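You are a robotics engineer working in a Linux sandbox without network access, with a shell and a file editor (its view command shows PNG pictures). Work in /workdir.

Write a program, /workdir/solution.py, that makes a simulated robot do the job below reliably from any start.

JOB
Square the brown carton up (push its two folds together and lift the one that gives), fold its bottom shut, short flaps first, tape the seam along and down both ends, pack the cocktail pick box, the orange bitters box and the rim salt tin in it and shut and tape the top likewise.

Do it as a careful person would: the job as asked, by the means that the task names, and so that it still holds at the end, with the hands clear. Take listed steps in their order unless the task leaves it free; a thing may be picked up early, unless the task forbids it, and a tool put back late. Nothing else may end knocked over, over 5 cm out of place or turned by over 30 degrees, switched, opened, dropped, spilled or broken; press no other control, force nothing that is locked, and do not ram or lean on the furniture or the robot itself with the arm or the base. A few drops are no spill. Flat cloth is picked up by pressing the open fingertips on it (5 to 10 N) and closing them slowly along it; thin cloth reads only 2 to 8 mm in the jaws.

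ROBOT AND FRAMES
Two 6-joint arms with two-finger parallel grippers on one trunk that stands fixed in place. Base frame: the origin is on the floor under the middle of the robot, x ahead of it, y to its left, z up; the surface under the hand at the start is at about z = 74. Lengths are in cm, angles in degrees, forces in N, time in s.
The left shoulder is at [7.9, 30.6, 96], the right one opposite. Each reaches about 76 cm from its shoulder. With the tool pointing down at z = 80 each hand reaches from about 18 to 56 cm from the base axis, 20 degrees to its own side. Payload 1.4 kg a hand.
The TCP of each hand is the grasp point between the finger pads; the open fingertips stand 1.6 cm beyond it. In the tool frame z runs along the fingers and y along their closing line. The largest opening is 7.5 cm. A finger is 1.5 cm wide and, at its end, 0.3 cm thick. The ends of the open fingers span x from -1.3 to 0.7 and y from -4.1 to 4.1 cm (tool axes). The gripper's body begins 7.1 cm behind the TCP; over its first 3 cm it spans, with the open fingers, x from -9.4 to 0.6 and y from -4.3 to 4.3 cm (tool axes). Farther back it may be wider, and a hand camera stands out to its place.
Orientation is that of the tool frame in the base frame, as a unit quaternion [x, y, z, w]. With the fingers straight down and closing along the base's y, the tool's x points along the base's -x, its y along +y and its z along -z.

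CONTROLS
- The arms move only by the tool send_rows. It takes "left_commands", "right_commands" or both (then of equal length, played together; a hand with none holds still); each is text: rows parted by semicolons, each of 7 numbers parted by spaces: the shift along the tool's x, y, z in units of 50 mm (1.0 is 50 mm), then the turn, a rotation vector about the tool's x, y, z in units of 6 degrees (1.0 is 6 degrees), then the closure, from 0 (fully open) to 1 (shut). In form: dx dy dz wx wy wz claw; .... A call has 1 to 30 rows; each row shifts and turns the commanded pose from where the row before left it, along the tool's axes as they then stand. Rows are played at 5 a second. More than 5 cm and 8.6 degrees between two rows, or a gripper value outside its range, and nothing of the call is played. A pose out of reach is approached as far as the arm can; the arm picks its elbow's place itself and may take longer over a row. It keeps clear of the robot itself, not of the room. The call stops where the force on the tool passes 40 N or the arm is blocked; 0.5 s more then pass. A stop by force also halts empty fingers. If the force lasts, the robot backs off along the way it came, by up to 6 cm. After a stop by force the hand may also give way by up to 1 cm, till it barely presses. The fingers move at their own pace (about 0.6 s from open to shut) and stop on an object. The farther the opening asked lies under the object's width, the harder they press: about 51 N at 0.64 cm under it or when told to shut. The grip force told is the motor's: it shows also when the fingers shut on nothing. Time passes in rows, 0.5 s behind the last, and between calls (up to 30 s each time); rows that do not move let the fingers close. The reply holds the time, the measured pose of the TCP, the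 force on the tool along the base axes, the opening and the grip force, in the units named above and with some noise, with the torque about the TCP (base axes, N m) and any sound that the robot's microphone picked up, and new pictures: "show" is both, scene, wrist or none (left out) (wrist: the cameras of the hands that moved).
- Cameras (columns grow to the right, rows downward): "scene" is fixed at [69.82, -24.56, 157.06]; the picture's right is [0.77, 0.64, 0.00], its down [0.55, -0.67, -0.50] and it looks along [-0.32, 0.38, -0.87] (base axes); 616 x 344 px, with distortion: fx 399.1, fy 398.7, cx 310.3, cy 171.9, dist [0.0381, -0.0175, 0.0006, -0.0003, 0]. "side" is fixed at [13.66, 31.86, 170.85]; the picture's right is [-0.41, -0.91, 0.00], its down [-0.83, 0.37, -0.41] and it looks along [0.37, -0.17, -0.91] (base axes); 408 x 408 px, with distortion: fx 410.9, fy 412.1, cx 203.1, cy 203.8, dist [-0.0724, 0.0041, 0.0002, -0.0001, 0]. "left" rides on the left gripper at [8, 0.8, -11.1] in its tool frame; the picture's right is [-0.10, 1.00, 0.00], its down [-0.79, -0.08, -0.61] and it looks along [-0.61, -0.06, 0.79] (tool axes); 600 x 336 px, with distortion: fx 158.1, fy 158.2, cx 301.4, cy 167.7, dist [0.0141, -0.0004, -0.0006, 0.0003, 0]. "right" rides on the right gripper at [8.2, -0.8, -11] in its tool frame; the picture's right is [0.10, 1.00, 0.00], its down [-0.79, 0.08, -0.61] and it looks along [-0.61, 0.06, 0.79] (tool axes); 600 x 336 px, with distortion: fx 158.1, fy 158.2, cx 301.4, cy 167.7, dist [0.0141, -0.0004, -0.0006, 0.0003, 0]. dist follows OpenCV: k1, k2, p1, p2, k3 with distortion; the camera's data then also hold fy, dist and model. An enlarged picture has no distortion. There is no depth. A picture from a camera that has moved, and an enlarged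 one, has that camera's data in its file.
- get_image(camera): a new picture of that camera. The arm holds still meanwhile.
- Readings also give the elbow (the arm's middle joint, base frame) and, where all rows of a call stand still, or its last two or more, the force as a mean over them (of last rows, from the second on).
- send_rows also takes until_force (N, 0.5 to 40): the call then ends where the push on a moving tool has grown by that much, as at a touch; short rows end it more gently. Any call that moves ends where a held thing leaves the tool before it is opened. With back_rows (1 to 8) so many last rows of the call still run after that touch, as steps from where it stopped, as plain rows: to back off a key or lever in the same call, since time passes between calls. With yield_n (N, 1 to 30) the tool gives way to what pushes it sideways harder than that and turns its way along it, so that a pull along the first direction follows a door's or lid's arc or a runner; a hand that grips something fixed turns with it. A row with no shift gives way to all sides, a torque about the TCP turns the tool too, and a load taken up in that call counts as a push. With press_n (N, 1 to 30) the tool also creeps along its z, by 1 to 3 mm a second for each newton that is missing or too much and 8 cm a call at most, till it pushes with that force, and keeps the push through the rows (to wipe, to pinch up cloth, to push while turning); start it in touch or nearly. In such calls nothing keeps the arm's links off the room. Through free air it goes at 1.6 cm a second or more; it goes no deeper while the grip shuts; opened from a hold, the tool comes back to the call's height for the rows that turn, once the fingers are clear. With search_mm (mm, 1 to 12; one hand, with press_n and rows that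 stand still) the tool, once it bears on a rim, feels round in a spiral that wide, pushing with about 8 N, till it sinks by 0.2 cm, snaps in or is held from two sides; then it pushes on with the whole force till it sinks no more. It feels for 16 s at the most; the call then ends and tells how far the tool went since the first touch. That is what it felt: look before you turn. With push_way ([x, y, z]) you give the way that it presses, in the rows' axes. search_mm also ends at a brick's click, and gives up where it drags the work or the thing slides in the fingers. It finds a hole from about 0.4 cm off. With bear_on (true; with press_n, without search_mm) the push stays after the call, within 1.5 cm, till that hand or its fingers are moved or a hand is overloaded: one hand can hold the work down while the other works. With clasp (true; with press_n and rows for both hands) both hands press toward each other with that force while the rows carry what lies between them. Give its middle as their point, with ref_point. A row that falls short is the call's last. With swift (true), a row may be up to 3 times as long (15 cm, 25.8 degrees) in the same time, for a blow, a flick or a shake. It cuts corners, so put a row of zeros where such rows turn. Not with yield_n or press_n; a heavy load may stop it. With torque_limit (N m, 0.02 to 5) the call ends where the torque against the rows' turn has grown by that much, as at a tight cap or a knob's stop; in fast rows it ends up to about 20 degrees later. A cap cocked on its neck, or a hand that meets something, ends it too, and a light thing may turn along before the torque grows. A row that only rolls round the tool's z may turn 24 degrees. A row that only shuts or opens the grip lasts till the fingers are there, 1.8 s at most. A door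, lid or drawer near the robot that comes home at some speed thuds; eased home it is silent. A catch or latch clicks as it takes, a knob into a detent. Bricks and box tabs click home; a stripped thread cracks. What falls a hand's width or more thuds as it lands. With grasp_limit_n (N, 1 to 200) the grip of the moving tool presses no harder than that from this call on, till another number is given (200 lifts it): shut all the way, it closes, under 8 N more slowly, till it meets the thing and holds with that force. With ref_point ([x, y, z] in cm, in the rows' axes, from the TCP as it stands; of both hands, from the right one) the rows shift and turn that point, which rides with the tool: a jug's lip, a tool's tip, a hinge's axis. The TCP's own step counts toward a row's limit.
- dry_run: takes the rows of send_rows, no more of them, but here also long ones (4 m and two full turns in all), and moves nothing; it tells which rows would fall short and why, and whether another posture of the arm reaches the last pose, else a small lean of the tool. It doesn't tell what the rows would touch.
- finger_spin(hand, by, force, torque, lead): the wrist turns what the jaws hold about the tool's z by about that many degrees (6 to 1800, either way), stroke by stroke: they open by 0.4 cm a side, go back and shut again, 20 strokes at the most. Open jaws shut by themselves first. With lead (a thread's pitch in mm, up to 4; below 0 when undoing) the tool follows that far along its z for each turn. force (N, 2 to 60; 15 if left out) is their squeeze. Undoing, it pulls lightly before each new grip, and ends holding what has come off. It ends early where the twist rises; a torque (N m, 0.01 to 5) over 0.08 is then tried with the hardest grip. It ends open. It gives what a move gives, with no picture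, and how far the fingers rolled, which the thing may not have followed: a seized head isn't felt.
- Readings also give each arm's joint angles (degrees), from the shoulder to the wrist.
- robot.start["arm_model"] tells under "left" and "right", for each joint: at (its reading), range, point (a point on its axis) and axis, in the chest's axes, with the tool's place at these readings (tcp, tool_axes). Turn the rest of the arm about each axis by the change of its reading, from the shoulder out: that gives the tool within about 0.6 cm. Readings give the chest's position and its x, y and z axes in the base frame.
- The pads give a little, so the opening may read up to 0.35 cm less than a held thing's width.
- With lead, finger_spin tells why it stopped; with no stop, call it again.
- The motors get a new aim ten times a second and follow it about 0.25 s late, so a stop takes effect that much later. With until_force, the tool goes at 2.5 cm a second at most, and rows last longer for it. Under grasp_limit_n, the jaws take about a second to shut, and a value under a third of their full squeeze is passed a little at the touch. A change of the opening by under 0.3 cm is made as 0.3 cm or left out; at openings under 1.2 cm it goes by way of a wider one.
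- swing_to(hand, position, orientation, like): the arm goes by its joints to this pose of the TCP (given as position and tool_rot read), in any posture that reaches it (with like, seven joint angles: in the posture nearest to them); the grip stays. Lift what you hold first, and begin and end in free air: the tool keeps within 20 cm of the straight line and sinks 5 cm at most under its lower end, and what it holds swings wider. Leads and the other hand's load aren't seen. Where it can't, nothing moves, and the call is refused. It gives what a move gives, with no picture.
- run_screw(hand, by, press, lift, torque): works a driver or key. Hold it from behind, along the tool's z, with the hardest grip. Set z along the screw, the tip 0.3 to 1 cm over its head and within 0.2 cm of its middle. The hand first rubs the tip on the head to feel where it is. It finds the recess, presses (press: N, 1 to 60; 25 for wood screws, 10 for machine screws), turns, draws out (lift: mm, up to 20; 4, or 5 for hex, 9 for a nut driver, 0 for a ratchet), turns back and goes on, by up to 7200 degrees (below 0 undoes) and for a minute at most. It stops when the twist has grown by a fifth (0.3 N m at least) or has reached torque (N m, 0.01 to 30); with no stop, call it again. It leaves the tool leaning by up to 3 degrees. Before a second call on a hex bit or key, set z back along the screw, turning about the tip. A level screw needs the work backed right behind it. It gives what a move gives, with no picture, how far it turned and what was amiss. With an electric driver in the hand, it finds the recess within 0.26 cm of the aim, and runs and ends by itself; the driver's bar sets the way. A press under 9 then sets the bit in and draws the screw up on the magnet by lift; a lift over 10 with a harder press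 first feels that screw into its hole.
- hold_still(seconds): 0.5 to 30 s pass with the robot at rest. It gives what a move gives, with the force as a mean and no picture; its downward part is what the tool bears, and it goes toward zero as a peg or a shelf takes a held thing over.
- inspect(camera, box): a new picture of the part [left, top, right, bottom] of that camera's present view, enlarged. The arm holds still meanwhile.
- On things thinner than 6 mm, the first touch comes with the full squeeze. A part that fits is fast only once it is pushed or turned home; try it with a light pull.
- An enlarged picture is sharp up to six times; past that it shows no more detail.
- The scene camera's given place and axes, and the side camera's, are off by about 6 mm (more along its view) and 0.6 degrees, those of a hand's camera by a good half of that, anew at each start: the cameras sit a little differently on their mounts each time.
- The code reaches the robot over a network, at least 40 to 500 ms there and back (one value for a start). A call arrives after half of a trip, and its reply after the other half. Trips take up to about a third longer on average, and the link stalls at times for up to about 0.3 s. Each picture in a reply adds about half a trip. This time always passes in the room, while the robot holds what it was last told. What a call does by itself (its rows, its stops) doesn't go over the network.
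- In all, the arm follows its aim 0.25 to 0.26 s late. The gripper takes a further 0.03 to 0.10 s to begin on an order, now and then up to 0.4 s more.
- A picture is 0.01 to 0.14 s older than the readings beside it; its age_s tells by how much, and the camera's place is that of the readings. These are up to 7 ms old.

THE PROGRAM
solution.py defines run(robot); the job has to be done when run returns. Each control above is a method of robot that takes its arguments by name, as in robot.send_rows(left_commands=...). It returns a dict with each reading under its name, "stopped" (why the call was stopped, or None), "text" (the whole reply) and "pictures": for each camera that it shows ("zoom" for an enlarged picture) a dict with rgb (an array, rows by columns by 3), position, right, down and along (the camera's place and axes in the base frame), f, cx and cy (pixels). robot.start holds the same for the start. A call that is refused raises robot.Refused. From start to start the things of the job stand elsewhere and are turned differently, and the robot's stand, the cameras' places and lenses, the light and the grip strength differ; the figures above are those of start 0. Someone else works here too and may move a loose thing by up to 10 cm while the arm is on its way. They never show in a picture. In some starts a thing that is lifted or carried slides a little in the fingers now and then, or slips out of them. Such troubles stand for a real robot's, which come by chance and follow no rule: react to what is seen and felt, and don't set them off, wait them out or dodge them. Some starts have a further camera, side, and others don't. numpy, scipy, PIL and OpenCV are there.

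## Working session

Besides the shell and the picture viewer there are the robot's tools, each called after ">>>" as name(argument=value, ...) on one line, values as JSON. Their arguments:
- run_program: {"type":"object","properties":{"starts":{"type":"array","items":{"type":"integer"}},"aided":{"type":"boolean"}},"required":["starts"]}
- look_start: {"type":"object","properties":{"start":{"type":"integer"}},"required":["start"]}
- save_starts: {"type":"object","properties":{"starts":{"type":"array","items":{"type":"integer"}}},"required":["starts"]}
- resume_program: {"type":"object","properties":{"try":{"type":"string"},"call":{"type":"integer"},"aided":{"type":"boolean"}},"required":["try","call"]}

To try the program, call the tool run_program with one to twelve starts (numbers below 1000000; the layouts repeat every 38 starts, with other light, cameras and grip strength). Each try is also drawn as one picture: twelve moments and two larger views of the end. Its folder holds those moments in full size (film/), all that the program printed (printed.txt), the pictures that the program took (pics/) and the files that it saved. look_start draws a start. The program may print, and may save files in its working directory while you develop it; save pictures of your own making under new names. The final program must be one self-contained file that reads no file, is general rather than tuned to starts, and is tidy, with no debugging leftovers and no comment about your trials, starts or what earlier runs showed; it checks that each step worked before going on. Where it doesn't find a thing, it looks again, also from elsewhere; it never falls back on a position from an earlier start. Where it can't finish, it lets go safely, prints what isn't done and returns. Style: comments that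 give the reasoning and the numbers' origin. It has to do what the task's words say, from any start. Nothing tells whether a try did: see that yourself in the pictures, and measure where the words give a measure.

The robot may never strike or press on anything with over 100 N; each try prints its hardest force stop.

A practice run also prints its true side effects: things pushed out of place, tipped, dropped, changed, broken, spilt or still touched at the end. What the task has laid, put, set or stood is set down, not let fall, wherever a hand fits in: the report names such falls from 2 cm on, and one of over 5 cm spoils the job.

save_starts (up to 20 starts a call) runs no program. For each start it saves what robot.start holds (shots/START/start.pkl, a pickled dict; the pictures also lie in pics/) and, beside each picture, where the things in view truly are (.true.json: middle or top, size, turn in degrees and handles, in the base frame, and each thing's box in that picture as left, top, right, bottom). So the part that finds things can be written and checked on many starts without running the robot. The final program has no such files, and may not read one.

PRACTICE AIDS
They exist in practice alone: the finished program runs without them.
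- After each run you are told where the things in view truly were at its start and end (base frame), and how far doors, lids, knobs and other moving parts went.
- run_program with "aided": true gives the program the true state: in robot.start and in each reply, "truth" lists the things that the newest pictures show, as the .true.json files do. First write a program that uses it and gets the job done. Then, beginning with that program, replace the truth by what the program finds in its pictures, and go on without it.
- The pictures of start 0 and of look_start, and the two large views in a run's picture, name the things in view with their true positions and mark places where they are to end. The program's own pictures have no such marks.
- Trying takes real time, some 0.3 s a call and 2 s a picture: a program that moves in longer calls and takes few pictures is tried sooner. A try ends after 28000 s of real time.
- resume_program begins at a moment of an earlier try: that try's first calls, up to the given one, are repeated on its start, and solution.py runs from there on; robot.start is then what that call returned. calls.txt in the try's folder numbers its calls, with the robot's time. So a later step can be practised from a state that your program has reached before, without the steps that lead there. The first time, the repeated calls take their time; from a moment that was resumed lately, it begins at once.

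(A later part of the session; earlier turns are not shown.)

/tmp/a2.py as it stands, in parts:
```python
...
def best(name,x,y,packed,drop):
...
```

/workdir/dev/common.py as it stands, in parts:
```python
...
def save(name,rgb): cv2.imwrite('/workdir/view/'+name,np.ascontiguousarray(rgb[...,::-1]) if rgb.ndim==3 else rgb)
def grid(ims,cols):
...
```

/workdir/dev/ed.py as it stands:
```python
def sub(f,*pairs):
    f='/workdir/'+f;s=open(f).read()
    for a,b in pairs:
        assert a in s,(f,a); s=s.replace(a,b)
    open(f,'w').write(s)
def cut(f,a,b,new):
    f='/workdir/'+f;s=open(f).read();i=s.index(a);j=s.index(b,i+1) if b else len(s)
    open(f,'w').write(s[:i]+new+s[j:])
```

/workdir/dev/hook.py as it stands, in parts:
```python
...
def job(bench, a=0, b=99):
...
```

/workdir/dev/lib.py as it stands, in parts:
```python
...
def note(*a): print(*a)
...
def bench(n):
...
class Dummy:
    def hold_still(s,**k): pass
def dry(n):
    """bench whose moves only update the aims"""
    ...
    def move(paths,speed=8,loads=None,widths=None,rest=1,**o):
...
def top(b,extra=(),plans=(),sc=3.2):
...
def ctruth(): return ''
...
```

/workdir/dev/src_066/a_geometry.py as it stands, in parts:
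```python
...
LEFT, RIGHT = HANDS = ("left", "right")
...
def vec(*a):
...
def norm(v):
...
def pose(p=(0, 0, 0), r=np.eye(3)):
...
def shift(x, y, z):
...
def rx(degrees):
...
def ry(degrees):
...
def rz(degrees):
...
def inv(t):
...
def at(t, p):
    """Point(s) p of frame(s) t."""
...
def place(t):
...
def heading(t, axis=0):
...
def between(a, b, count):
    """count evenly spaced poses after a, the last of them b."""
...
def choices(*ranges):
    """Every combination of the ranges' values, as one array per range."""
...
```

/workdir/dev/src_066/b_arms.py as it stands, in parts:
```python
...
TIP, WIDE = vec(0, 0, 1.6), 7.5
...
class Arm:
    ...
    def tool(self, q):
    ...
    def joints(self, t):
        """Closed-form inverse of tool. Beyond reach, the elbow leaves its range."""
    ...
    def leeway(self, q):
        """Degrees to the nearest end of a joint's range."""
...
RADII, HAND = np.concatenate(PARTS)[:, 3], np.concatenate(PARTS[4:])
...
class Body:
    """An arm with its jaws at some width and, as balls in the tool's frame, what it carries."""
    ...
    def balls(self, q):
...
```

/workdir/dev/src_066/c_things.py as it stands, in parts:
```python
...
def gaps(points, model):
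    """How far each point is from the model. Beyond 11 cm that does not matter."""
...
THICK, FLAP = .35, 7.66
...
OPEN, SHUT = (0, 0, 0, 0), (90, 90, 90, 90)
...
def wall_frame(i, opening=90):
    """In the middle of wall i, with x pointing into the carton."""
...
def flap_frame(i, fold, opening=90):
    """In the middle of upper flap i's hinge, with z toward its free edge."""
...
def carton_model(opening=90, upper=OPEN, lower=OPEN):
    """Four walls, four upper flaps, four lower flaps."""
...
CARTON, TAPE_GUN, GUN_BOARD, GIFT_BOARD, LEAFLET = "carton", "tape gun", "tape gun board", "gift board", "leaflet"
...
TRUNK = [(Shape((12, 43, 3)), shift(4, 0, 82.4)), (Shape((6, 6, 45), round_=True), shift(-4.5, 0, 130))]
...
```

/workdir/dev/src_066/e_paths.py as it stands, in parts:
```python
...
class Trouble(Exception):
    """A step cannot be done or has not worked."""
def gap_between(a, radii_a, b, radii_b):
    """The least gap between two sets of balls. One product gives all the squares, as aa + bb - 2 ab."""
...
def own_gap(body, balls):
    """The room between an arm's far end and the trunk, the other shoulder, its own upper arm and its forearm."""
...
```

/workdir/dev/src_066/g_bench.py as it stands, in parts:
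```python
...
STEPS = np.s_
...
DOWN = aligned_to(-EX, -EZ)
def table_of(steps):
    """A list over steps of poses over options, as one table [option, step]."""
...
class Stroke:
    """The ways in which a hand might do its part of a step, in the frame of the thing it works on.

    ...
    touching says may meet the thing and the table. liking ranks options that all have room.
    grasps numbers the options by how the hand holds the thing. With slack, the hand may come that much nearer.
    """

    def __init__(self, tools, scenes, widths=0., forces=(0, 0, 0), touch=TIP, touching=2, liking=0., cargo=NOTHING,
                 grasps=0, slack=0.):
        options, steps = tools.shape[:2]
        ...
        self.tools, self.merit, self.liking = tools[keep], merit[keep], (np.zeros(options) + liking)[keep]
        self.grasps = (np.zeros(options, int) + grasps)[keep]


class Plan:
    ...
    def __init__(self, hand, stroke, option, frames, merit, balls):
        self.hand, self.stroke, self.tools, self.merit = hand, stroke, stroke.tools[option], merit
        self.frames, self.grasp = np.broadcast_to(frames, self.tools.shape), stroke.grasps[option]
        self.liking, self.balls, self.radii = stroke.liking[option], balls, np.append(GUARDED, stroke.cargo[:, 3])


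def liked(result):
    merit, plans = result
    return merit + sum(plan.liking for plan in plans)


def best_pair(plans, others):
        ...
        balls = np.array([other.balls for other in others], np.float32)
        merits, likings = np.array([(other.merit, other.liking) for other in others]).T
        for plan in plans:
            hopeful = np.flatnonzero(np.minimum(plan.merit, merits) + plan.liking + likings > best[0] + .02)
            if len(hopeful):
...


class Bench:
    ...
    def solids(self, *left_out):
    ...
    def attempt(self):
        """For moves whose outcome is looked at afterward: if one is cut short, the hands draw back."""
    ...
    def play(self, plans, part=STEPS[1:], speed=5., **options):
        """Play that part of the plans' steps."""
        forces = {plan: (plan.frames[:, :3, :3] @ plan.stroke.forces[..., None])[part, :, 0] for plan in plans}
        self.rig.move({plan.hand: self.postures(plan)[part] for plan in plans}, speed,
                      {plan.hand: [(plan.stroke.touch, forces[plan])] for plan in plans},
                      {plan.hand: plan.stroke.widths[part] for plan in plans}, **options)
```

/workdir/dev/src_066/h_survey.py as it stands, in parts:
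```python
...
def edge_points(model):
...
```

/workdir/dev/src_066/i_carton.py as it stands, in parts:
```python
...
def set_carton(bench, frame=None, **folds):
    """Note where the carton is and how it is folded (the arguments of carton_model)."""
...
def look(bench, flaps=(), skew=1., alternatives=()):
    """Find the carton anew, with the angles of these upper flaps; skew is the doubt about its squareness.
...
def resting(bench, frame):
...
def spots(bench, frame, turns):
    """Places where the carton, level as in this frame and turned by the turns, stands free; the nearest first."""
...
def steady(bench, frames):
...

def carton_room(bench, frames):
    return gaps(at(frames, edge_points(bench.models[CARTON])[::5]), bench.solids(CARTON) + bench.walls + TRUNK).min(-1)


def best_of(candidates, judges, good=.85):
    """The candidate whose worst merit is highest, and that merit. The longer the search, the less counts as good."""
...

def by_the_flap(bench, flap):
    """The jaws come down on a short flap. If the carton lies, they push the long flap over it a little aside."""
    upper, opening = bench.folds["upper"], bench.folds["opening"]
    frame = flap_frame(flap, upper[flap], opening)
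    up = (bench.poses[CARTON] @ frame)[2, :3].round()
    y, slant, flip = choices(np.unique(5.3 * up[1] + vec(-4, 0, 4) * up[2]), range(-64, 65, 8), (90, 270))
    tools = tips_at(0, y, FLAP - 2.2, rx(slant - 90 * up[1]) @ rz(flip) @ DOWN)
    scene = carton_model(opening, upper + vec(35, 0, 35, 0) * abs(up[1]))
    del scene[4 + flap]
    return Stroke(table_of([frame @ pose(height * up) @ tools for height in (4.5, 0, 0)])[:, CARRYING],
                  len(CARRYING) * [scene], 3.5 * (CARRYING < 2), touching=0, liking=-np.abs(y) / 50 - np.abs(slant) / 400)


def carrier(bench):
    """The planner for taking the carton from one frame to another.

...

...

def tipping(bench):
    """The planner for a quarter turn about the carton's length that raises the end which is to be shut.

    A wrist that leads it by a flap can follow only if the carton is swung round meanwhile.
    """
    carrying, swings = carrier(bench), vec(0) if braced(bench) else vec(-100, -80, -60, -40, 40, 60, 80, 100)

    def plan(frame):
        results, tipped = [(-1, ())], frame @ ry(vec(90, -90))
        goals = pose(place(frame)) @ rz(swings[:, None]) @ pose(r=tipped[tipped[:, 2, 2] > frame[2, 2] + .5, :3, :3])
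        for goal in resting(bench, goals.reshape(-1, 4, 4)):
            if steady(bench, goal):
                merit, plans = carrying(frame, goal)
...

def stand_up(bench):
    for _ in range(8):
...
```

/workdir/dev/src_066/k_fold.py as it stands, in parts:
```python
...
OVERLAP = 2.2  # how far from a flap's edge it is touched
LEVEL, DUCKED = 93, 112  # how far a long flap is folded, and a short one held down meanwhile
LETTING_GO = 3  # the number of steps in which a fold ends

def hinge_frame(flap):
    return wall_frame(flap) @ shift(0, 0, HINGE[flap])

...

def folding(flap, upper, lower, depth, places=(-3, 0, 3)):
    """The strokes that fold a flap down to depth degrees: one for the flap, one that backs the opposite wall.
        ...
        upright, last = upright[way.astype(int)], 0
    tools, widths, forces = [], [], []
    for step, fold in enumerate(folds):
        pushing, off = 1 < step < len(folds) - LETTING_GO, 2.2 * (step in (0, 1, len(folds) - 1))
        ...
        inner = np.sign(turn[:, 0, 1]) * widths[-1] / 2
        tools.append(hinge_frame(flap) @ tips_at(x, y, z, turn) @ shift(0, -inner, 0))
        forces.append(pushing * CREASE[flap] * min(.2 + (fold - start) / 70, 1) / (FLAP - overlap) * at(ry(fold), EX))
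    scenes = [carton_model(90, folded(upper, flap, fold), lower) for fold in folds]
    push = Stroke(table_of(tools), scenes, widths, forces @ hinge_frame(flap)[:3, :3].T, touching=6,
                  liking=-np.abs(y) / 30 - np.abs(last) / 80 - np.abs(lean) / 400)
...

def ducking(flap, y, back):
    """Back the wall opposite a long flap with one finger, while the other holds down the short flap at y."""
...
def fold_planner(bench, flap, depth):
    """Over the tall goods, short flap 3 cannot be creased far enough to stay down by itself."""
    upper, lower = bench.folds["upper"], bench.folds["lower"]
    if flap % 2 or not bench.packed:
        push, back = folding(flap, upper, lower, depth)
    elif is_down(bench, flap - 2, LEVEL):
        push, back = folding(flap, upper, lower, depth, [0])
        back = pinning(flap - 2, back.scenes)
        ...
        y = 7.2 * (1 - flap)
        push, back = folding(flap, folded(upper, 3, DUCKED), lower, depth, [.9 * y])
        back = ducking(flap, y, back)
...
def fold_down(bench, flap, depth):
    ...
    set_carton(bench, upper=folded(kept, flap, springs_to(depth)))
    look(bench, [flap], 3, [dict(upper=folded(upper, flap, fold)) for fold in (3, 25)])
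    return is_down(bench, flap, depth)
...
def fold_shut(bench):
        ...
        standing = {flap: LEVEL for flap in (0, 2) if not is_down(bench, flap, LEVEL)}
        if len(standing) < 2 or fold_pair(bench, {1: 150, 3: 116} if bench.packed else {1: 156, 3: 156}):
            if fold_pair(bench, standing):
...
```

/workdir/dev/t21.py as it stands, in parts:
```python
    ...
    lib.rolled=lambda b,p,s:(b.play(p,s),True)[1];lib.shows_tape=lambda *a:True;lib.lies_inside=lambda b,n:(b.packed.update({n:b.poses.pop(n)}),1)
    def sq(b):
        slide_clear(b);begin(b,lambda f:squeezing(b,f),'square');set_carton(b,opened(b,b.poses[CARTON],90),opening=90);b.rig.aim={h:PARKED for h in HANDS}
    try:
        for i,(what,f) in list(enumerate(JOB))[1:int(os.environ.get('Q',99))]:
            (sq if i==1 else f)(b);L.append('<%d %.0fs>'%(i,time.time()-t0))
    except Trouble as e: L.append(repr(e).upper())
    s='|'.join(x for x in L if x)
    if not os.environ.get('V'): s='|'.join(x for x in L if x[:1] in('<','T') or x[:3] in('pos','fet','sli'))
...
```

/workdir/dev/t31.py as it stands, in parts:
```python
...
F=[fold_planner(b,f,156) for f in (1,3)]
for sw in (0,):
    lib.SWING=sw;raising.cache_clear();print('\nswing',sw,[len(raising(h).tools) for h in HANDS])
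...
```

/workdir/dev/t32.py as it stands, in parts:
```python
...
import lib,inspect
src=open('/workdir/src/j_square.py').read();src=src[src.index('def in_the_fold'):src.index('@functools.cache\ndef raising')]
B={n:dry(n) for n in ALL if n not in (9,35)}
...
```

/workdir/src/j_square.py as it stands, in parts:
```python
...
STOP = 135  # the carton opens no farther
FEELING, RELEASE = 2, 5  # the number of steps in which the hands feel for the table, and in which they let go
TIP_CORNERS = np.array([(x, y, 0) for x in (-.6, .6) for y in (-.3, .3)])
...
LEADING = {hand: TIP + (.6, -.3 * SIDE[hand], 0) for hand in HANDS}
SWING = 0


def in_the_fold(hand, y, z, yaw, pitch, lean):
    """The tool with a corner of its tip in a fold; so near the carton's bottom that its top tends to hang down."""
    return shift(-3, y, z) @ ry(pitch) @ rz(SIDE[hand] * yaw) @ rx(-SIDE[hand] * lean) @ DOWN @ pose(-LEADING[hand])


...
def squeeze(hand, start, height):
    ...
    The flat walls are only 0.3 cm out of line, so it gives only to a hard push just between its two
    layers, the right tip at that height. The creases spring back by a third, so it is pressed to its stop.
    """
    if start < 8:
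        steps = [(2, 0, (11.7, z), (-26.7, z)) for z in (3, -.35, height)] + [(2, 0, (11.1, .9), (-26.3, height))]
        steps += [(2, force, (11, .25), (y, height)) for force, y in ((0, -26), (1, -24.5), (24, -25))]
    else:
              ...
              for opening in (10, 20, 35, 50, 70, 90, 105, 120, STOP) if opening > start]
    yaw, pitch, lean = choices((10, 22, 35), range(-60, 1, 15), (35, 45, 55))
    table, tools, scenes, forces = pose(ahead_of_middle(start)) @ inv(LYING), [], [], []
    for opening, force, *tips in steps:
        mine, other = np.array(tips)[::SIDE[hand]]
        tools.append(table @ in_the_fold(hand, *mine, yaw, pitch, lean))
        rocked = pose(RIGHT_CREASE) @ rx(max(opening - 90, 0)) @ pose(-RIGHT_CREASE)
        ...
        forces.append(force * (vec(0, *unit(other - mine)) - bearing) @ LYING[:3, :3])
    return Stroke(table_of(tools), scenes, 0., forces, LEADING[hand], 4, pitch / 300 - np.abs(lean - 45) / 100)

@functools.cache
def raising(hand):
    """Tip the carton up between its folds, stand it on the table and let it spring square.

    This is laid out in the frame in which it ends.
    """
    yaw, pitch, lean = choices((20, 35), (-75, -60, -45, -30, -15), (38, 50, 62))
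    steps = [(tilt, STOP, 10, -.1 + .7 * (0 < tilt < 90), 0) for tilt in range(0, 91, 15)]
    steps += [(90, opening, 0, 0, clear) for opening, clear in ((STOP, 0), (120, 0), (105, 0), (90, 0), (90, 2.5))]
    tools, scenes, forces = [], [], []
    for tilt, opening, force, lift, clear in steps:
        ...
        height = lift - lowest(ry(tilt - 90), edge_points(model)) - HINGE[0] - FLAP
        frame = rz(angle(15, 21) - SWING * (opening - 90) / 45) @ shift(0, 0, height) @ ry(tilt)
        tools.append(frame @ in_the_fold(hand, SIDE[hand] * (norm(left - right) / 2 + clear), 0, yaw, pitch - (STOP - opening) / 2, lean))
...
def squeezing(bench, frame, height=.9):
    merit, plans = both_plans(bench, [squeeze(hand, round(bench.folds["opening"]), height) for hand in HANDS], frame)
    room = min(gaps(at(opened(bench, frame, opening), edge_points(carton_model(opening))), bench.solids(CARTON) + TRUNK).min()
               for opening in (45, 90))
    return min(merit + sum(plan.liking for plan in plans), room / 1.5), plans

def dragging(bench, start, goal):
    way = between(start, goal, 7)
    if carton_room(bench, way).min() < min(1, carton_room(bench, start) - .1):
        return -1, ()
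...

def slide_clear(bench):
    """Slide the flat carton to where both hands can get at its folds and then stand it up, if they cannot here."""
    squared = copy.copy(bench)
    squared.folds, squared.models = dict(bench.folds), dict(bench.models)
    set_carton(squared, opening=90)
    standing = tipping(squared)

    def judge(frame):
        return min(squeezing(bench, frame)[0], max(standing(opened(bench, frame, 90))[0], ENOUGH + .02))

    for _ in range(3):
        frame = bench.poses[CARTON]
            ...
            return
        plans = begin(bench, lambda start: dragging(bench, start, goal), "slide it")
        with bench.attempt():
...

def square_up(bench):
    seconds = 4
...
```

```bash
cd /workdir/dev; cat > e_.py <<'E'
from ed import *
sub('src/j_square.py',
('def in_the_fold(hand, y, z, yaw, pitch, lean):','def in_the_fold(hand, y, z, yaw, pitch, lean, roll=0):'),
('''    return shift(-3, y, z) @ ry(pitch) @ rz(SIDE[hand] * yaw) @ rx(-SIDE[hand] * lean) @ DOWN @ pose(-LEADING[hand])
''','''    side = SIDE[hand]
    return shift(-2.5, y, z) @ ry(pitch) @ rz(side * yaw) @ rx(-side * lean) @ DOWN @ rz(-side * roll) @ pose(-LEADING[hand])
'''),
('''    yaw, pitch, lean = choices((10, 22, 35), range(-60, 1, 15), (35, 45, 55))
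''','''    turns = np.array(choices((-15, 10, 30, 50), range(-60, 16, 15), (28, 36, 45, 55), (0, 25, 50)))
    others = at(in_the_fold(hand, 0, 0, *turns), TIP + TIP_CORNERS)
    leads = (np.sort(SIDE[hand] * others[..., 1])[:, 1] > .15) & (others[..., 2].min(1) > {LEFT: -.45, RIGHT: -.75}[hand])
    (yaw, pitch, lean, roll), floor = turns[:, leads], -others[leads, :, 2].min(1)
'''),
('in_the_fold(hand, *mine, yaw, pitch, lean))','in_the_fold(hand, mine[0], mine[1] + floor * (mine[1] <= 0), yaw, pitch, lean, roll))'),
('(3, -.35, height)','(3, -.65, height)'),('(11, .25)','(11, 0)'),
('pitch / 300 - np.abs(lean - 45) / 100)','pitch / 300 - roll / 300 - np.abs(lean - 45) / 100)'),
('layers, the right tip at that height.','layers, the right tip at that height. Heights up to 0 count from touching the table.\n   '))
E
python3 e_.py; sed -i 's/for sw in (0,)/for sw in (20,35)/; /^print(.fold/,$d' t31.py; python3 t31.py
```

```text
0 0.24 [11, 27] [39.  5.] -15 | 1 0.95 [28, 45] [35.  1.] -1 | 2 0.39 [13, 8] [39. -3.] 16 | 3 -1.94 [8, 0] [ 29. -21.] -49 | 5 -1.00 [15, 0] [36.  3.] 6 | 6 0.17 [1, 30] [32. -7.] -1 | 7 0.91 [16, 14] [46.  2.] 40 | 8 0.88 [27, 12] [45. -4.] 21 | 9 -1.96 [17, 0] [ 21. -21.] -49 | 12 -1.00 [0, 46] [37. 20.] 46 | 13 0.78 [24, 20] [ 35. -10.] 0 | 16 -1.00 [0, 65] [35. 23.] 30 | 17 -1.86 [0, 61] [30. -5.] 20 | 21 0.69 [19, 17] [35.  5.] 0 | 22 0.95 [27, 85] [47.  2.] -9 | 28 -1.00 [5, 0] [ 33. -31.] -54 | 35 -1.96 [28, 0] [ 22. -24.] -35 | 
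swing 20 [30, 30]
54 ......... | ......... | ......... | ......... | ......... | ......... | .........
51 ......... | ......... | ......... | ......... | ......... | ......... | .........
48 ......... | ......... | ......3.. | ..73..... | ......... | ......... | .........
45 ......... | ......... | ......22. | ..994.... | ......... | ......... | .........
42 ......... | ......... | ....9995. | ..992.... | ......... | ......... | .........
39 ......... | ......... | ....99975 | 48999.... | ......... | ......... | .........
36 ......... | ........4 | 53..88443 | 899995... | 473...... | ......... | .........
33 ......... | ......684 | 873899954 | 869997542 | 59....... | ......... | .........
30 ......... | ..44..975 | 77999995. | 45996433. | 489...... | ......... | .........
27 ......... | ...2247.. | 3458995.. | ..89974.. | .637523.. | ......... | .........

swing 35 [30, 30]
54 ......... | ......... | ......... | ......... | ......... | ......... | .........
51 ......... | ......... | ......... | ......... | ......... | ......... | .........
48 ......... | ......... | ......... | ......... | ......... | ......... | .........
45 ......... | ......... | ......... | ......... | ......... | ......... | .........
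42 ......... | ......... | ......... | ......... | ......... | ......... | .........
39 ......... | ......... | ....7.... | ......... | ......... | ......... | .........
36 ......... | ......... | 43..75... | .3....... | ......... | ......... | .........
33 ......... | ......6.. | 773895... | .4....... | ......... | ......... | .........
30 ......... | ..44..9.. | 479993... | .55...... | ......... | ......... | .........
27 ......... | ...2245.. | 225897... | ...33.... | ......... | ......... | .........
```

```bash
cd /workdir/dev; cat > e_.py <<'E'
from ed import *
sub('src/j_square.py',('SWING = 0\n',''),('SWING * (opening - 90) / 45','.45 * (opening - 90)'),
('This is laid out in the frame in which it ends.','This is laid out in the frame in which it ends. As it springs, it is turned some way toward the robot.'),
('FEELING, RELEASE = 2, 5  # the number of steps in which the hands feel for the table, and in which they let go',
 'FEELING, GIVING, RELEASE = 2, 10, 5  # the number of steps until the table is felt, until the flat has given, and of letting go'))
cut('src/j_square.py','def slide_clear','        plans = begin(bench, lambda start: dragging','''def slide_clear(bench):
    """Slide the flat carton to where both hands can get at its folds, if they cannot here."""
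    for _ in range(4):
        frame = bench.poses[CARTON]
        if (merit := squeezing(bench, frame)[0]) > .3:
            return
        goal, better = best_of(spots(bench, frame, [0]), [lambda goal: squeezing(bench, goal)[0], lambda goal: dragging(bench, frame, goal)[0]])
        note('slide', merit, better, place(frame), goal is not None and place(goal))
        if goal is None or better < merit + .15:
            return
''')
cut('src/j_square.py','def square_up',None,'''def standing_plans(bench):
    """The plans for standing the carton up nearby, where its flaps can then be folded."""
    ahead = copy.copy(bench)
    ahead.folds, ahead.models = dict(bench.folds), dict(bench.models)
    set_carton(ahead, opening=90)
    strokes, folds = [raising(hand) for hand in HANDS], [fold_planner(ahead, flap, CREASED) for flap in (1, 3)]
    frame, merit = best_of(spots(ahead, resting(ahead, bench.poses[CARTON] @ ry(90) @ rz(-15)), range(-80, 81, 10)),
                           [lambda frame: both_plans(bench, strokes, frame)[0],
                            lambda frame: min(clearance(bench, frame, scene) for scene in strokes[0].scenes) / 2,
                            lambda frame: min(fold(frame)[0] for fold in folds) + .3])
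    if frame is None:
        raise Trouble("there is no room to stand the carton up")
    note('stand', merit, place(frame), heading(frame))
    return both_plans(bench, strokes, frame)[1]


def change_over(bench, plans, others):
    """Take the hands from where their plans end to where the others begin, without a break in their push."""
    paths, loads = {}, {}
    for plan, other in zip(plans, others):
        touch = pose(plan.stroke.touch)
        way = between(plan.frames[-1] @ plan.tools[-1] @ touch, other.frames[0] @ other.tools[0] @ touch, 8)
        paths[plan.hand] = bench.rig.arms[plan.hand].joints(way @ inv(touch))
        loads[plan.hand] = [(plan.stroke.touch, np.linspace(plan.forces()[-1], other.forces()[0], 8))]
    bench.rig.move(paths, 8, loads)


def open_out(bench, height):
    """Squeeze the lying carton and, if it gives, stand it bottom up."""
    if flat := bench.folds["opening"] < 8:
        slide_clear(bench)
    standing = standing_plans(bench)
    plans = begin(bench, lambda frame: squeezing(bench, frame, height), "square it up")
    outcomes = [dict(frame=opened(bench, bench.poses[CARTON], opening), opening=opening) for opening in (80, 20, 50)]
    with bench.attempt():
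        bench.play(plans, STEPS[:FEELING], speed=3)
        for plan in plans if flat else ():
            feel_table(bench, plan)
        bench.play(plans, STEPS[FEELING:GIVING if flat else -1], speed=4)
        note(ctruth())
        if norm(np.subtract(*[at(bench.rig.tool(hand), LEADING[hand]) for hand in HANDS])) > 35:
            bench.play(plans, [*range(GIVING - 1, FEELING, -1), 0], speed=4)  # it has risen as one plate
        else:
            outcomes.insert(0, dict(frame=standing[0].frames[0], opening=90, doubt=0))
            bench.play(plans, STEPS[GIVING if flat else -1:])
            change_over(bench, plans, standing)
            note(ctruth())
            bench.play(standing, STEPS[:-RELEASE], speed=8)
            note(ctruth())
            bench.play(standing, STEPS[-RELEASE:])
    look(bench, skew=10, alternatives=outcomes)


def square_up(bench):
    for height in (.9, 1.15, .75, 1, 1.3, .6):
        if bench.poses[CARTON][2, 2] < .5:
            open_out(bench, height)
    if bench.poses[CARTON][2, 2] < .5:
        raise Trouble("the carton does not open")
    for seconds in (15, 30):  # the creases set with time
        if bench.folds["opening"] < 83:
            plans = begin(bench, lambda frame: both_plans(bench, [raising(hand, False) for hand in HANDS], frame), "square it up")
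            with bench.attempt():
                bench.play(plans, STEPS[:-RELEASE])
                bench.rig.robot.hold_still(seconds=seconds)
                bench.play(plans, STEPS[-RELEASE:])
            look(bench, skew=10)
''')
sub('src/j_square.py',('def raising(hand):','def raising(hand, lying=True):'),
('''    steps = [(tilt, STOP, 10, -.1 + .7 * (0 < tilt < 90), 0) for tilt in range(0, 91, 15)]
    steps += [(90, opening, 0, 0, clear) for opening, clear in ((STOP, 0), (120, 0), (105, 0), (90, 0), (90, 2.5))]
''','''    tipped = [(tilt, STOP, 10, -.1 + .7 * (0 < tilt < 90), 0) for tilt in range(0, 91, 15)]
    freed = [(90, opening, 0, 0, clear) for opening, clear in ((STOP, 0), (120, 0), (105, 0), (90, 0), (90, 3))]
    steps = (tipped if lying else freed[::-1] + tipped[-1:]) + freed
'''),
('''    room = min(gaps(at(opened(bench, frame, opening), edge_points(carton_model(opening))), bench.solids(CARTON) + TRUNK).min()
               for opening in (45, 90))
    return min(merit + sum(plan.liking for plan in plans), room / 1.5), plans''','''    room = min(clearance(bench, opened(bench, frame, opening), carton_model(opening)) for opening in (45, 90))
    return min(merit, room / 1.5), plans'''))
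sub('src/g_bench.py',('''

def liked(result):''','''
    def forces(self):
        return (self.frames[:, :3, :3] @ self.stroke.forces[..., None])[..., 0]


def liked(result):'''),
('''        forces = {plan: (plan.frames[:, :3, :3] @ plan.stroke.forces[..., None])[part, :, 0] for plan in plans}
''',''),('forces[plan])]','plan.forces()[part])]'))
sub('src/i_carton.py',('''def carton_room(bench, frames):
    return gaps(at(frames, edge_points(bench.models[CARTON])[::5]), bench.solids(CARTON) + bench.walls + TRUNK).min(-1)
''','''def carton_room(bench, frames, model=None):
    return gaps(at(frames, edge_points(model or bench.models[CARTON])[::5]), bench.solids(CARTON) + bench.walls + TRUNK).min(-1)
'''))
sub('src/j_square.py',('clearance(','carton_room('))
cut('src/i_carton.py','def by_the_flap','def carrier','''def by_the_flap(bench, flap):
    """The jaws come down on a flap that stands up."""
    frame = flap_frame(flap, bench.folds["upper"][flap], bench.folds["opening"])
    y, slant, flip = choices((-4, 0, 4), range(-48, 49, 8), (90, 270))
    tools = [frame @ tips_at(0, y, FLAP - 2.2 + height, rx(slant) @ rz(flip) @ DOWN) for height in (4.5, 0, 0)]
    scene = [part for i, part in enumerate(bench.models[CARTON]) if i != 4 + flap]
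    return Stroke(table_of(tools)[:, CARRYING], len(CARRYING) * [scene], 3.5 * (CARRYING < 2), touching=0,
                  liking=-np.abs(y) / 50 - np.abs(slant) / 400)


''')
cut('src/i_carton.py','def tipping','def stand_up','''def tipping(bench):
    """The planner for a quarter turn about the carton's length that raises the end which is to be shut."""
    carrying = carrier(bench)

    def plan(frame):
        goals = resting(bench, frame @ ry(vec(90, -90)))
        return max([carrying(frame, goal) for goal in goals if goal[2, 2] > frame[2, 2] + .5 and steady(bench, goal)],
                   key=liked, default=(-1, ()))
    return plan


''')
sub('src/k_fold.py',('{1: 156, 3: 156}','{1: CREASED, 3: CREASED}'),('LEVEL, DUCKED = 93, 112  # how far a long flap is folded, and a short one held down meanwhile',
 'LEVEL, CREASED, DUCKED = 93, 156, 112  # how far a long flap is folded, a short one, and one that is held down under a long one'))
E
python3 e_.py; cat ../src/z_job.py; grep -n "def edge_points" -A6 ../src/*.py
```

```text
# ---------------------------------------------------------------- the job

JOB = [("find the things", survey),
       ("square the carton up", square_up),
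       ("stand it bottom up", stand_up),
       ("fold its bottom shut", fold_shut),
       ("tape the bottom", tape_seam),
       ("turn it over", turn_over),
       *[(f"pack the {name}", functools.partial(put_in, name=name)) for name in GOODS],
       ("fold its top shut", fold_shut),
       ("tape the top", tape_seam),
       ("put the tape gun back", put_gun_back)]


def persist(bench, step):
    """Do a step, taking stock after each mishap. Returns the last mishap if it cannot be done."""
    mishap = None
    for _ in range(4):
        try:
            if mishap and step is not survey:
                empty_hands(bench)
                bench.draw_back()
                look(bench)
            step(bench)
            return None
        except (Trouble, bench.rig.robot.Refused) as reason:
            note('MISHAP', repr(reason), where())
            mishap = reason
            bench.rig.take_up()
    return mishap


def run(robot):
    bench = Bench(Rig(robot))
    for done, (_, step) in enumerate(JOB):
        if mishap := persist(bench, step):
            with contextlib.suppress(Trouble, robot.Refused):
                empty_hands(bench)
            print(f"Stopped: {mishap}. Not done: " + "; ".join(what for what, _ in JOB[done:]))
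            break
    if CARTON in bench.poses:
        bench.draw_back()
../src/h_survey.py:98:def edge_points(model):
../src/h_survey.py-99-    return np.concatenate([at(t, shape.points) for shape, t in model if shape.colour])
../src/h_survey.py-100-
../src/h_survey.py-101-
../src/h_survey.py-102-def top_view(views, points):
../src/h_survey.py-103-    """The median colour that the views show at the points (0 where none does), and how many do."""
../src/h_survey.py-104-    seen = np.array([view.shows(points) for view in views])
```

```bash
cd /workdir/dev; python3 - <<'E'
import sys;sys.path.insert(0,'.')
from ed import *
sub('src/z_job.py',('       ("stand it bottom up", stand_up),\n',''))
cut('dev/t21.py','    def sq(b):','    try:','''    def sq(b):
        slide_clear(b);s=standing_plans(b);p=begin(b,lambda f:squeezing(b,f),'square');mv=b.rig.move
        def chk(paths,*a):
            B={h:Body(b.rig.arms[h]) for h in HANDS};L_={h:B[h].balls(q) for h,q in paths.items()}
            L.append('over %.0f %.1f %.1f'%(min(b.rig.arms[h].leeway(q).min() for h,q in paths.items()),min(own_gap(B[h],L_[h]).min() for h in HANDS),gap_between(L_[LEFT],RADII,L_[RIGHT],RADII).min()))
        b.rig.move=chk;change_over(b,p,s);b.rig.move=mv;b.play(s);set_carton(b,s[0].frames[0],opening=90)
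''')
E
V=1 Q=3 python3 t21.py 0 > /tmp/a.txt & V=1 Q=3 python3 t21.py 1; wait; cat /tmp/a.txt
cat > s1.py <<'E'
def main(bench): job(bench,0,2)
E
./B s1.py 066_start2 s1
```

```text
1 stand .98 35  3  86.71 -16.50|square 1|over 10 4.4 15.2|<1 1s>|fold .69|fold .69|fold 1|fold 1|<2 6s> 6s
3 slide -1.59 .32 29.46 -2.98 81.85 38  -33  81.85|slide 1|TROUBLE'THERE IS NO ROOM TO STAND THE CARTON UP' 13s
6 slide .29 .97 31.95 -7.14 81.85 44  -9  81.85|slide 1|stand .84 35  -3  86.71 -15.58|square .97|over 7 2.2 15.1|<1 5s>|fold .69|fold .54|fold 1|fold 1|<2 10s> 10s
8 stand .73 35  -3  86.71 -24.28|square 1|over 8 5.1 14.7|<1 4s>|fold .69|fold .56|fold 1|fold 1|<2 9s> 9s
12 slide -1 .29 37.4 2.11 81.85 44  24  81.85|slide 1|slide .29 .29 44  24  81.85 44  24  81.85|TROUBLE'THERE IS NO ROOM TO STAND THE CARTON UP' 7s
16 slide -1 1 34.65 23.1 81.85 38  33  81.85|slide 1|stand .99 35  18  86.71 -5.00|square 1|over 9 2.1 15.0|<1 7s>|fold .69|fold .69|fold 1|fold 1|<2 12s> 12s
21 stand .97 35  6  86.71 -15.00|square 1|over 11 2.7 14.9|<1 1s>|fold .69|fold .67|fold 1|fold 1|<2 7s> 7s
28 slide -1 .20 32.67 -31.49 81.85 False|TROUBLE'THERE IS NO ROOM TO STAND THE CARTON UP' 23s
0 stand .86 38  6  86.71 -2.00|square .46|over 15 5.4 15.0|<1 1s>|fold .69|fold .56|fold 1|fold 1|<2 7s> 7s
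2 stand .88 38  0  86.71 -19.06|square .61|over 10 4.1 14.8|<1 1s>|fold .69|fold .66|fold 1|fold 1|<2 7s> 7s
5 slide -1 .65 36.25 3.23 81.85 35  6  81.85|slide 1|stand .85 35  6  86.71 -8.81|square .65|over 9 3.6 14.9|<1 1s>|fold .69|fold .69|fold 1|fold 1|<2 7s> 7s
7 stand .86 38  3  86.71 -15.00|square 1|over 9 5.2 14.3|<1 3s>|fold .69|fold .56|fold 1|fold 1|<2 10s> 10s
9 slide -1.79 .20 2.96 -21.38 81.85 False|TROUBLE'THERE IS NO ROOM TO STAND THE CARTON UP' 2s
13 stand .86 35  0  86.71 -15.00|square 1|over 10 2.3 15.0|<1 3s>|fold .69|fold .69|fold 1|fold 1|<2 9s> 9s
17 slide -1.63 .20 3.33 -4.55 81.85 False|stand .71 35  3  86.71 -25.00|TROUBLE'THE HANDS CANNOT GET AT THE CARTON TO SQUARE' 3s
22 TROUBLE'THERE IS NO ROOM TO STAND THE CARTON UP' 4s
35 slide -1.79 .20 21.8 -24.06 81.85 False|TROUBLE'THERE IS NO ROOM TO STAND THE CARTON UP' 1s
/workdir/runs/066_start2/cp_s1_65.pkl
```

>>> resume_program(try="066_start2", call=65, aided=true)

```text
start 2: the program ran to its end; ended at 260 s after 28 calls; force stops 0; side effects: none; picture: runs/068_start2/film.png
truly, at the start (base frame, cm): brown carton middle [37.1, 4.4, 74.2], turned -74.0 degrees; cocktail pick box middle [53.5, 39.4, 76.0], turned 143.0 degrees; brown carton inside top [32.8, 3.2, 81.8], turned -74.0 degrees; orange bitters box middle [48.2, 32.1, 76.9], turned 143.0 degrees; rim salt tin middle [59.1, 46.9, 76.8], turned 143.0 degrees; brown carton left bottom flap middle [28.1, 5.0, 74.8], turned to 0.0 degrees (shut 90.0, open 0.0); brown carton front bottom flap middle [28.5, 2.0, 74.2], turned to 0.0 degrees (shut 90.0, open 0.0); brown carton left wall middle [36.3, 7.3, 74.8], turned to 2.0 degrees (shut 90.0, open 0.0); brown carton back bottom flap middle [32.7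, -12.5, 75.1], turned to 0.0 degrees (shut 90.0, open 0.0); brown carton back wall middle [41.2, -10.0, 75.1], turned to 178.0 degrees (shut 90.0, open 0.0); brown carton left top flap middle [44.4, 9.6, 74.8], turned to 0.0 degrees (shut 90.0, open 0.0); brown carton front top flap middle [45.6, 6.8, 74.2], turned to 0.0 degrees (shut 90.0, open 0.0); brown carton back top flap middle [49.7, -7.6, 75.1], turned to 0.0 degrees (shut 90.0, open 0.0); gift board middle [53.8, 39.8, 74.4], turned 143.0 degrees
truly, at the end (base frame, cm): brown carton middle [30.4, 1.9, 86.6], turned -114.0 degrees; cocktail pick box middle [53.5, 39.4, 76.0], turned 143.0 degrees; brown carton inside top [37.4, -1.2, 91.1], turned -114.0 degrees; orange bitters box middle [48.2, 32.1, 76.9], turned 143.0 degrees; rim salt tin middle [59.1, 46.9, 76.8], turned 143.0 degrees; brown carton right bottom flap middle [33.5, -9.8, 95.1], turned to 0.0 degrees (shut 90.0, open 0.0); brown carton front bottom flap middle [30.5, 1.9, 95.5], turned to 0.9 degrees (shut 90.0, open 0.0); brown carton left bottom flap middle [42.1, 9.7, 95.1], turned to -0.0 degrees (shut 90.0, open 0.0); brown carton right wall middle [33.5, -9.8, 86.6], turned to 99.0 degrees (shut 90.0, open 0.0); brown carton left wall middle [42.2, 9.7, 86.6], turned to 99.0 degrees (shut 90.0, open 0.0); brown carton back bottom flap middle [45.2, -2.1, 95.5], turned to -0.0 degrees (shut 90.0, open 0.0); brown carton right top flap middle [33.5, -9.8, 78.2], turned to -0.0 degrees (shut 90.0, open 0.0); brown carton front top flap middle [30.4, 1.9, 77.8], turned to 0.1 degrees (shut 90.0, open 0.0); brown carton back wall middle [45.2, -2.1, 86.6], turned to 81.0 degrees (shut 90.0, open 0.0); brown carton left top flap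 middle [42.2, 9.7, 78.2], turned to 0.0 degrees (shut 90.0, open 0.0); brown carton back top flap middle [45.2, -2.1, 77.8], turned to 0.4 degrees (shut 90.0, open 0.0)
truly, parts that move: brown carton left bottom flap turns from 90 (shut) to 0 (open) degrees: 0 at the start, 0 to 0 on the way, -0 at the end; brown carton front bottom flap turns from 90 (shut) to 0 (open) degrees: 0 at the start, 0 to 0.9 on the way, 0.9 at the end; brown carton left wall turns from 90 (shut) to 0 (open) degrees: 2 at the start, 2 to 135 on the way, 99 at the end; brown carton back bottom flap turns from 90 (shut) to 0 (open) degrees: 0 at the start, 0 to 0 on the way, -0 at the end; brown carton back wall turns from 90 (shut) to 0 (open) degrees: 178 at the start, 45 to 178 on the way, 81 at the end; brown carton left top flap turns from 90 (shut) to 0 (open) degrees: 0 at the start, 0 to 0 on the way, 0 at the end; brown carton front top flap turns from 90 (shut) to 0 (open) degrees: 0 at the start, 0 to 0.1 on the way, 0.1 at the end; brown carton back top flap turns from 90 (shut) to 0 (open) degrees: 0 at the start, 0 to 0.4 on the way, 0.4 at the end
```

```bash
cd /workdir/dev; cut -c1-200 $(ls -d ../runs/* | tail -1)/log.txt; ./C 068 65 100 | cut -c1-150
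```

```text
65 == s1 square the carton up 0s cpu 1
65 stand 0.86 [38.   0.  86.7] -19.08
65 square it up 0.61 ['left', 'right']
72 look [8.2] [-0.  0.] 2.07 [] err [ 0.3 -0.  -0. ] 0.4 |C 37.1 4.4 74.2 y -74.0 t 0 W 2 b 0 0 0 0 t 0 - 0 -
73 felt left -0.21 [-3.9, 11.3, 13.3]
73 felt right 0.05 [-4.1, -3.4, 12.9]
75 |C 37.3 4.4 74.2 y -74.0 t 0 W 34 b 0 0 0 0 t 0 - 0 0
79 |C 36.2 0.0 81.3 y -90.0 t 42 W 135 b 0 0 1 0 t 0 - 0 0
81 |C 30.1 0.6 88.2 y -139.0 t 88 W 135 b 0 0 1 0 t 0 - 0 0
87 look [ 0.   8.2 -0.5 -0.5 -0.5] [-1.3  2.7] 98.96 [] err [0.3 0.  0.1] 0.4 |C 30.4 1.9 86.6 y -114.0 t 90 W 99 b 0 0 1 0 t 0 0 0 0
87 DONE 107s
66 [ 30.5  26.5 103.2] 0.0 [0 0 0] [ 29.5 -33.4 103. ] 0.0 [ 0  1 -1] C 37.1 4.4 74.2 -74.0 0 2 0 - 0 0 0 - 0 0 
67 [32.5 15.5 76.8] 0.0 [0 0 1] [ 29.5 -33.4 103. ] 0.0 [-1  1  0] C 37.1 4.4 74.2 -74.0 0 2 0 - 0 0 0 - 0 0 
68 [32.5 15.5 76.8] 0.0 [0 0 1] [ 43.  -22.4  77.1] 0.0 [ 0 -1  0] C 37.1 4.4 74.2 -74.0 0 2 0 - 0 0 0 - 0 0 
73 [32.2 15.4 73.9] 0.0 [-3 11 13] [ 43.1 -22.3  74.3] 0.0 [-4 -3 12] C 37.1 4.4 74.2 -74.0 0 2 0 0 0 0 0 - - 0 
74 [32.6 14.  74.3] 0.0 [-1 11  0] [ 42.1 -19.6  80. ] 0.0 [  4 -12   0] C 37.3 4.4 74.2 -74.0 0 22 0 0 0 0 0 - 0 0 
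75 [32.5 14.  74.2] 0.0 [-1  8  0] [ 41.9 -18.3  82.9] 0.0 [ 4 -5  1] C 37.3 4.4 74.2 -74.0 0 34 0 0 0 0 0 - 0 0 
76 [33.4 12.1 82. ] 0.0 [ 0  1 -3] [38.1 -5.8 89.6] 0.0 [2 0 0] C 37.3 3.0 78.2 -72.0 22 118 0 0 0 0 0 - 0 0 
77 [34.1  8.5 88.4] 0.0 [-3 11 -3] [38.2 -5.9 89.8] 0.0 [  4 -10   2] C 37.6 1.5 81.2 -73.0 42 135 0 0 0 0 0 - 0 0 
78 [36.   8.  88.4] 0.0 [ 1 11  1] [36.2 -7.5 89.8] 0.0 [  0 -12   1] C 38.1 0.2 81.3 -84.0 42 135 0 0 1 0 0 - 0 0 
79 [36.1  8.  88.4] 0.0 [ 0 12  1] [35.8 -7.5 89.9] 0.0 [  0 -13   1] C 36.2 0.0 81.3 -90.0 42 135 0 0 1 0 0 - 0 0 
80 [36.9  7.8 95.1] 0.0 [-1 10  0] [36.5 -7.8 94.9] 0.0 [ -2 -11   0] C 30.5 0.6 90.2 -129.0 63 135 0 0 1 0 0 - 0 0 
81 [38.2  7.8 88.6] 0.0 [-2 10  0] [37.7 -7.9 88.4] 0.0 [ -3 -11   0] C 30.1 0.6 88.2 -139.0 88 135 0 0 1 0 0 - 0 0 
82 [35.8 11.5 88.8] 0.0 [ 2  0 -1] [ 40.4 -11.6  88.8] 0.0 [-2  0  0] C 30.1 1.7 86.6 -119.0 90 107 0 0 1 0 0 - 0 0 
83 [33.4 15.7 88.5] 0.0 [ 0  0 -1] [ 43.1 -15.6  88.8] 0.0 [-4  0  0] C 30.4 1.9 86.6 -114.0 90 99 0 0 1 0 0 - 0 0 
88 [ 24.3  13.  102.8] 0.0 [ 0  0 -2] [ 43.1 -15.6  88.8] 0.0 [-2  0  0] C 30.4 1.9 86.6 -114.0 90 - 0 0 1 0 - 0 0 0 
89 [ 24.3  13.  102.8] 0.0 [ 0  1 -1] [ 23.1 -13.2 102.7] 0.0 [2 1 2] C 30.4 1.9 86.6 -114.0 90 99 0 0 1 0 0 0 0 0 
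```

```bash
cd /workdir/dev
cat > e_.py <<'E'
from ed import *
sub('src/j_square.py',('min(fold(frame)[0] for fold in folds) + .3','max(min(fold(frame)[0] for fold in folds), 0) + .3'),
('bench.rig.move(paths, 8, loads)','bench.rig.move(paths, 16, loads)'),('STEPS[:-RELEASE], speed=8)','STEPS[:-RELEASE], speed=16)  # held much longer, it would stay past square'),
('''    tipped = [(tilt, STOP, 10, -.1 + .7 * (0 < tilt < 90), 0) for tilt in range(0, 91, 15)]
    freed = [(90, opening, 0, 0, clear)''','''    tipped = [(tilt, STOP, 10, .5 * (tilt > 0), 0) for tilt in range(0, 91, 15)] + [(90, STOP, 6, -1.5, 0)]
    freed = [(90, opening, 0, -1.5, clear)'''))
sub('src/g_bench.py',('grasps=0, slack=0.):','grasps=0, lines=0, slack=0.):'),
('        self.grasps = (np.zeros(options, int) + grasps)[keep]','        self.grasps, self.lines = (np.zeros(options, int) + grasps)[keep], (np.zeros(options) + lines)[keep]'),
('grasps numbers the options by how the hand holds the thing. With slack,','grasps numbers the options by how the hand holds the thing, and lines by the line in which it\n    pushes, which two hands must share. With slack,'),
('self.frames, self.grasp = np.broadcast_to(frames, self.tools.shape), stroke.grasps[option]','self.frames, self.grasp, self.line = np.broadcast_to(frames, self.tools.shape), stroke.grasps[option], stroke.lines[option]'),
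('merits, likings = np.array([(other.merit, other.liking) for other in others]).T','merits, likings, lines = np.array([(other.merit, other.liking, other.line) for other in others]).T'),
('np.flatnonzero(np.minimum(plan.merit, merits) + plan.liking + likings > best[0] + .02)','np.flatnonzero((np.minimum(plan.merit, merits) + plan.liking + likings > best[0] + .02) & (lines == plan.line))'))
sub('src/k_fold.py',('''def hinge_frame(flap):
    return wall_frame(flap) @''','''def hinge_frame(flap, opening=90):
    return wall_frame(flap, opening) @'''),
('def folding(flap, upper, lower, depth, places=(-3, 0, 3)):','def folding(flap, depth, opening, upper, lower, places=(-3, 0, 3)):'),
('''    tools, widths, forces = [], [], []
''','''    hinge, opposite, tools, widths, forces = hinge_frame(flap, opening), hinge_frame(flap - 2, opening), [], [], []
'''),
('tools.append(hinge_frame(flap) @ tips_at(x, y','tools.append(hinge @ tips_at(x, y'),
('carton_model(90, folded(upper, flap, fold), lower)','carton_model(opening, folded(upper, flap, fold), lower)'),
('''    upper, lower = bench.folds["upper"], bench.folds["lower"]
    if flap % 2''','''    if flap % 2'''),
('folding(flap, upper, lower, depth)','folding(flap, depth, **bench.folds)'),('folding(flap, upper, lower, depth, [0])','folding(flap, depth, **bench.folds, places=[0])'),
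('folding(flap, folded(upper, 3, DUCKED), lower, depth, [.9 * y])','folding(flap, depth, 90, folded(bench.folds["upper"], 3, DUCKED), SHUT, [.9 * y])'),
('look(bench, [flap], 3, [','look(bench, [flap], 6, ['))
cut('src/k_fold.py','    push = Stroke(','def ducking','''    push = Stroke(table_of(tools), scenes, widths, forces @ hinge[:3, :3].T, touching=6, lines=y - np.median(y),
                  liking=-np.abs(y) / 40 - np.abs(last) / 80 - np.abs(lean) / 400)
    turn, offs = any_way((10, 30, 50, 70)), [2.5] + (len(folds) - 2) * [.6] + [2.5]
    way, y = choices(np.flatnonzero(leaning(turn) < 36), np.unique(y))
    turn = turn[way.astype(int)]
    hook = np.tan(np.radians(np.maximum(leaning(turn), 0)))
    back = Stroke(table_of([opposite @ tips_at(-off - 2 * hook, -y, -2, turn) for off in offs]), scenes, touching=6, lines=y,
                  liking=-hook / 3, forces=np.outer(np.maximum(np.array(forces)[:, 0], 0), opposite[:3, 0]))
    return push, back


''')
E
python3 e_.py; V=1 Q=3 python3 t21.py 0 22 12 3 0 > /tmp/a.txt & V=1 Q=3 python3 t21.py 1 2 6 16; wait; cat /tmp/a.txt
python3 - <<'E'
import sys;sys.path.insert(0,'.')
from lib import *
save('p.png',grid([top(dry(n),sc=2.4)[30:270,20:370] for n in (22,12,3,17,28,9)],3))
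E
```

```text
2 stand .96 38  0  86.71 -19.06|square .61|over 10 4.2 14.8|<1 1s>|fold .69|fold .66|fold 1|fold 1|<2 8s> 8s
6 slide .29 .97 31.95 -7.14 81.85 44  -9  81.85|slide 1|stand .83 38  -3  86.71 -15.58|square .97|over 10 4.1 15.1|<1 5s>|fold .69|fold .69|fold 1|fold 1|<2 11s> 11s
16 slide -1 1 34.65 23.1 81.85 38  33  81.85|slide 1|stand .91 35  18  86.71 -5.00|square 1|over 9 2.1 15.0|<1 4s>|fold .69|fold .69|fold 1|fold 1|<2 11s> 11s
22 stand .30 47  0  86.71 -24.00|square 1|over 11 7.8 15.2|<1 8s>|fold .69|pos -1 .69 47. . -4 -24|carry 1|fold .69|fold 1|fold .61|<2 16s> 16s
12 slide -1 .29 37.4 2.11 81.85 44  24  81.85|slide 1|slide .29 .29 44  24  81.85 44  24  81.85|stand .30 35  24  86.71 1|square .29|over 3 1.3 14.6|<1 5s>|fold .69|pos -1 .69 35. 21. -39 1|carry .96|pos -1 .69 38. 18. -44 -34|carry .72|fold .69|fold 1|fold 1|<2 14s> 14s
3 slide -1.59 .32 29.46 -2.98 81.85 38  -33  81.85|slide 1|stand .53 35  -15  86.71 -44.00|square .32|over 7 2.9 14.9|<1 7s>|fold .55|pos .23 .69 35. -15. 16 -44|carry 1|pos -1 .69 35. -15. 16 -24|carry .95|fold .69|fold 1|fold 1|<2 19s> 19s
0 stand .86 38  6  86.71 -2.00|square .46|over 15 5.5 15.0|<1 1s>|fold .69|fold .56|fold 1|fold 1|<2 7s> 7s
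```

View /workdir/view/p.png

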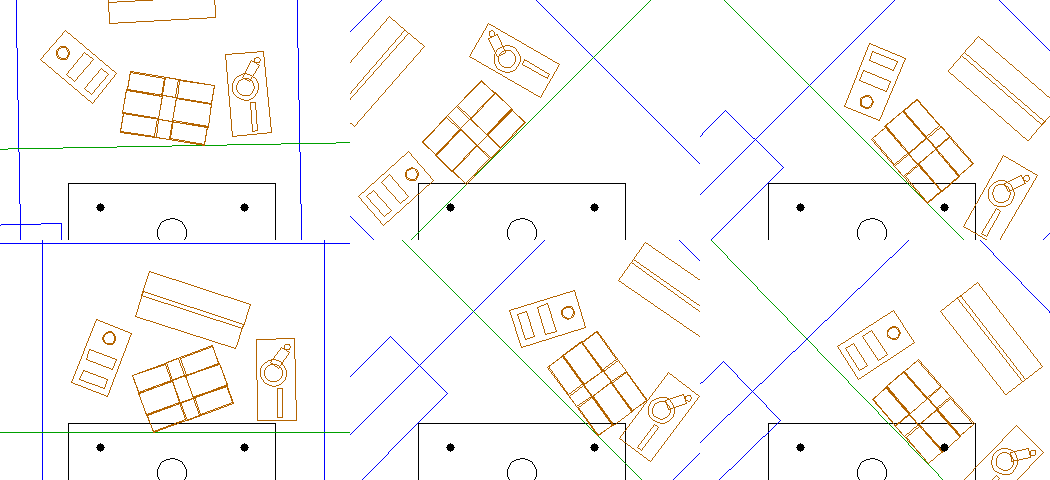

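```bash
cd /workdir/dev; echo 'def main(bench): job(bench,0,3)' > s2.py; ./B s2.py
```

```text
(no output)
```

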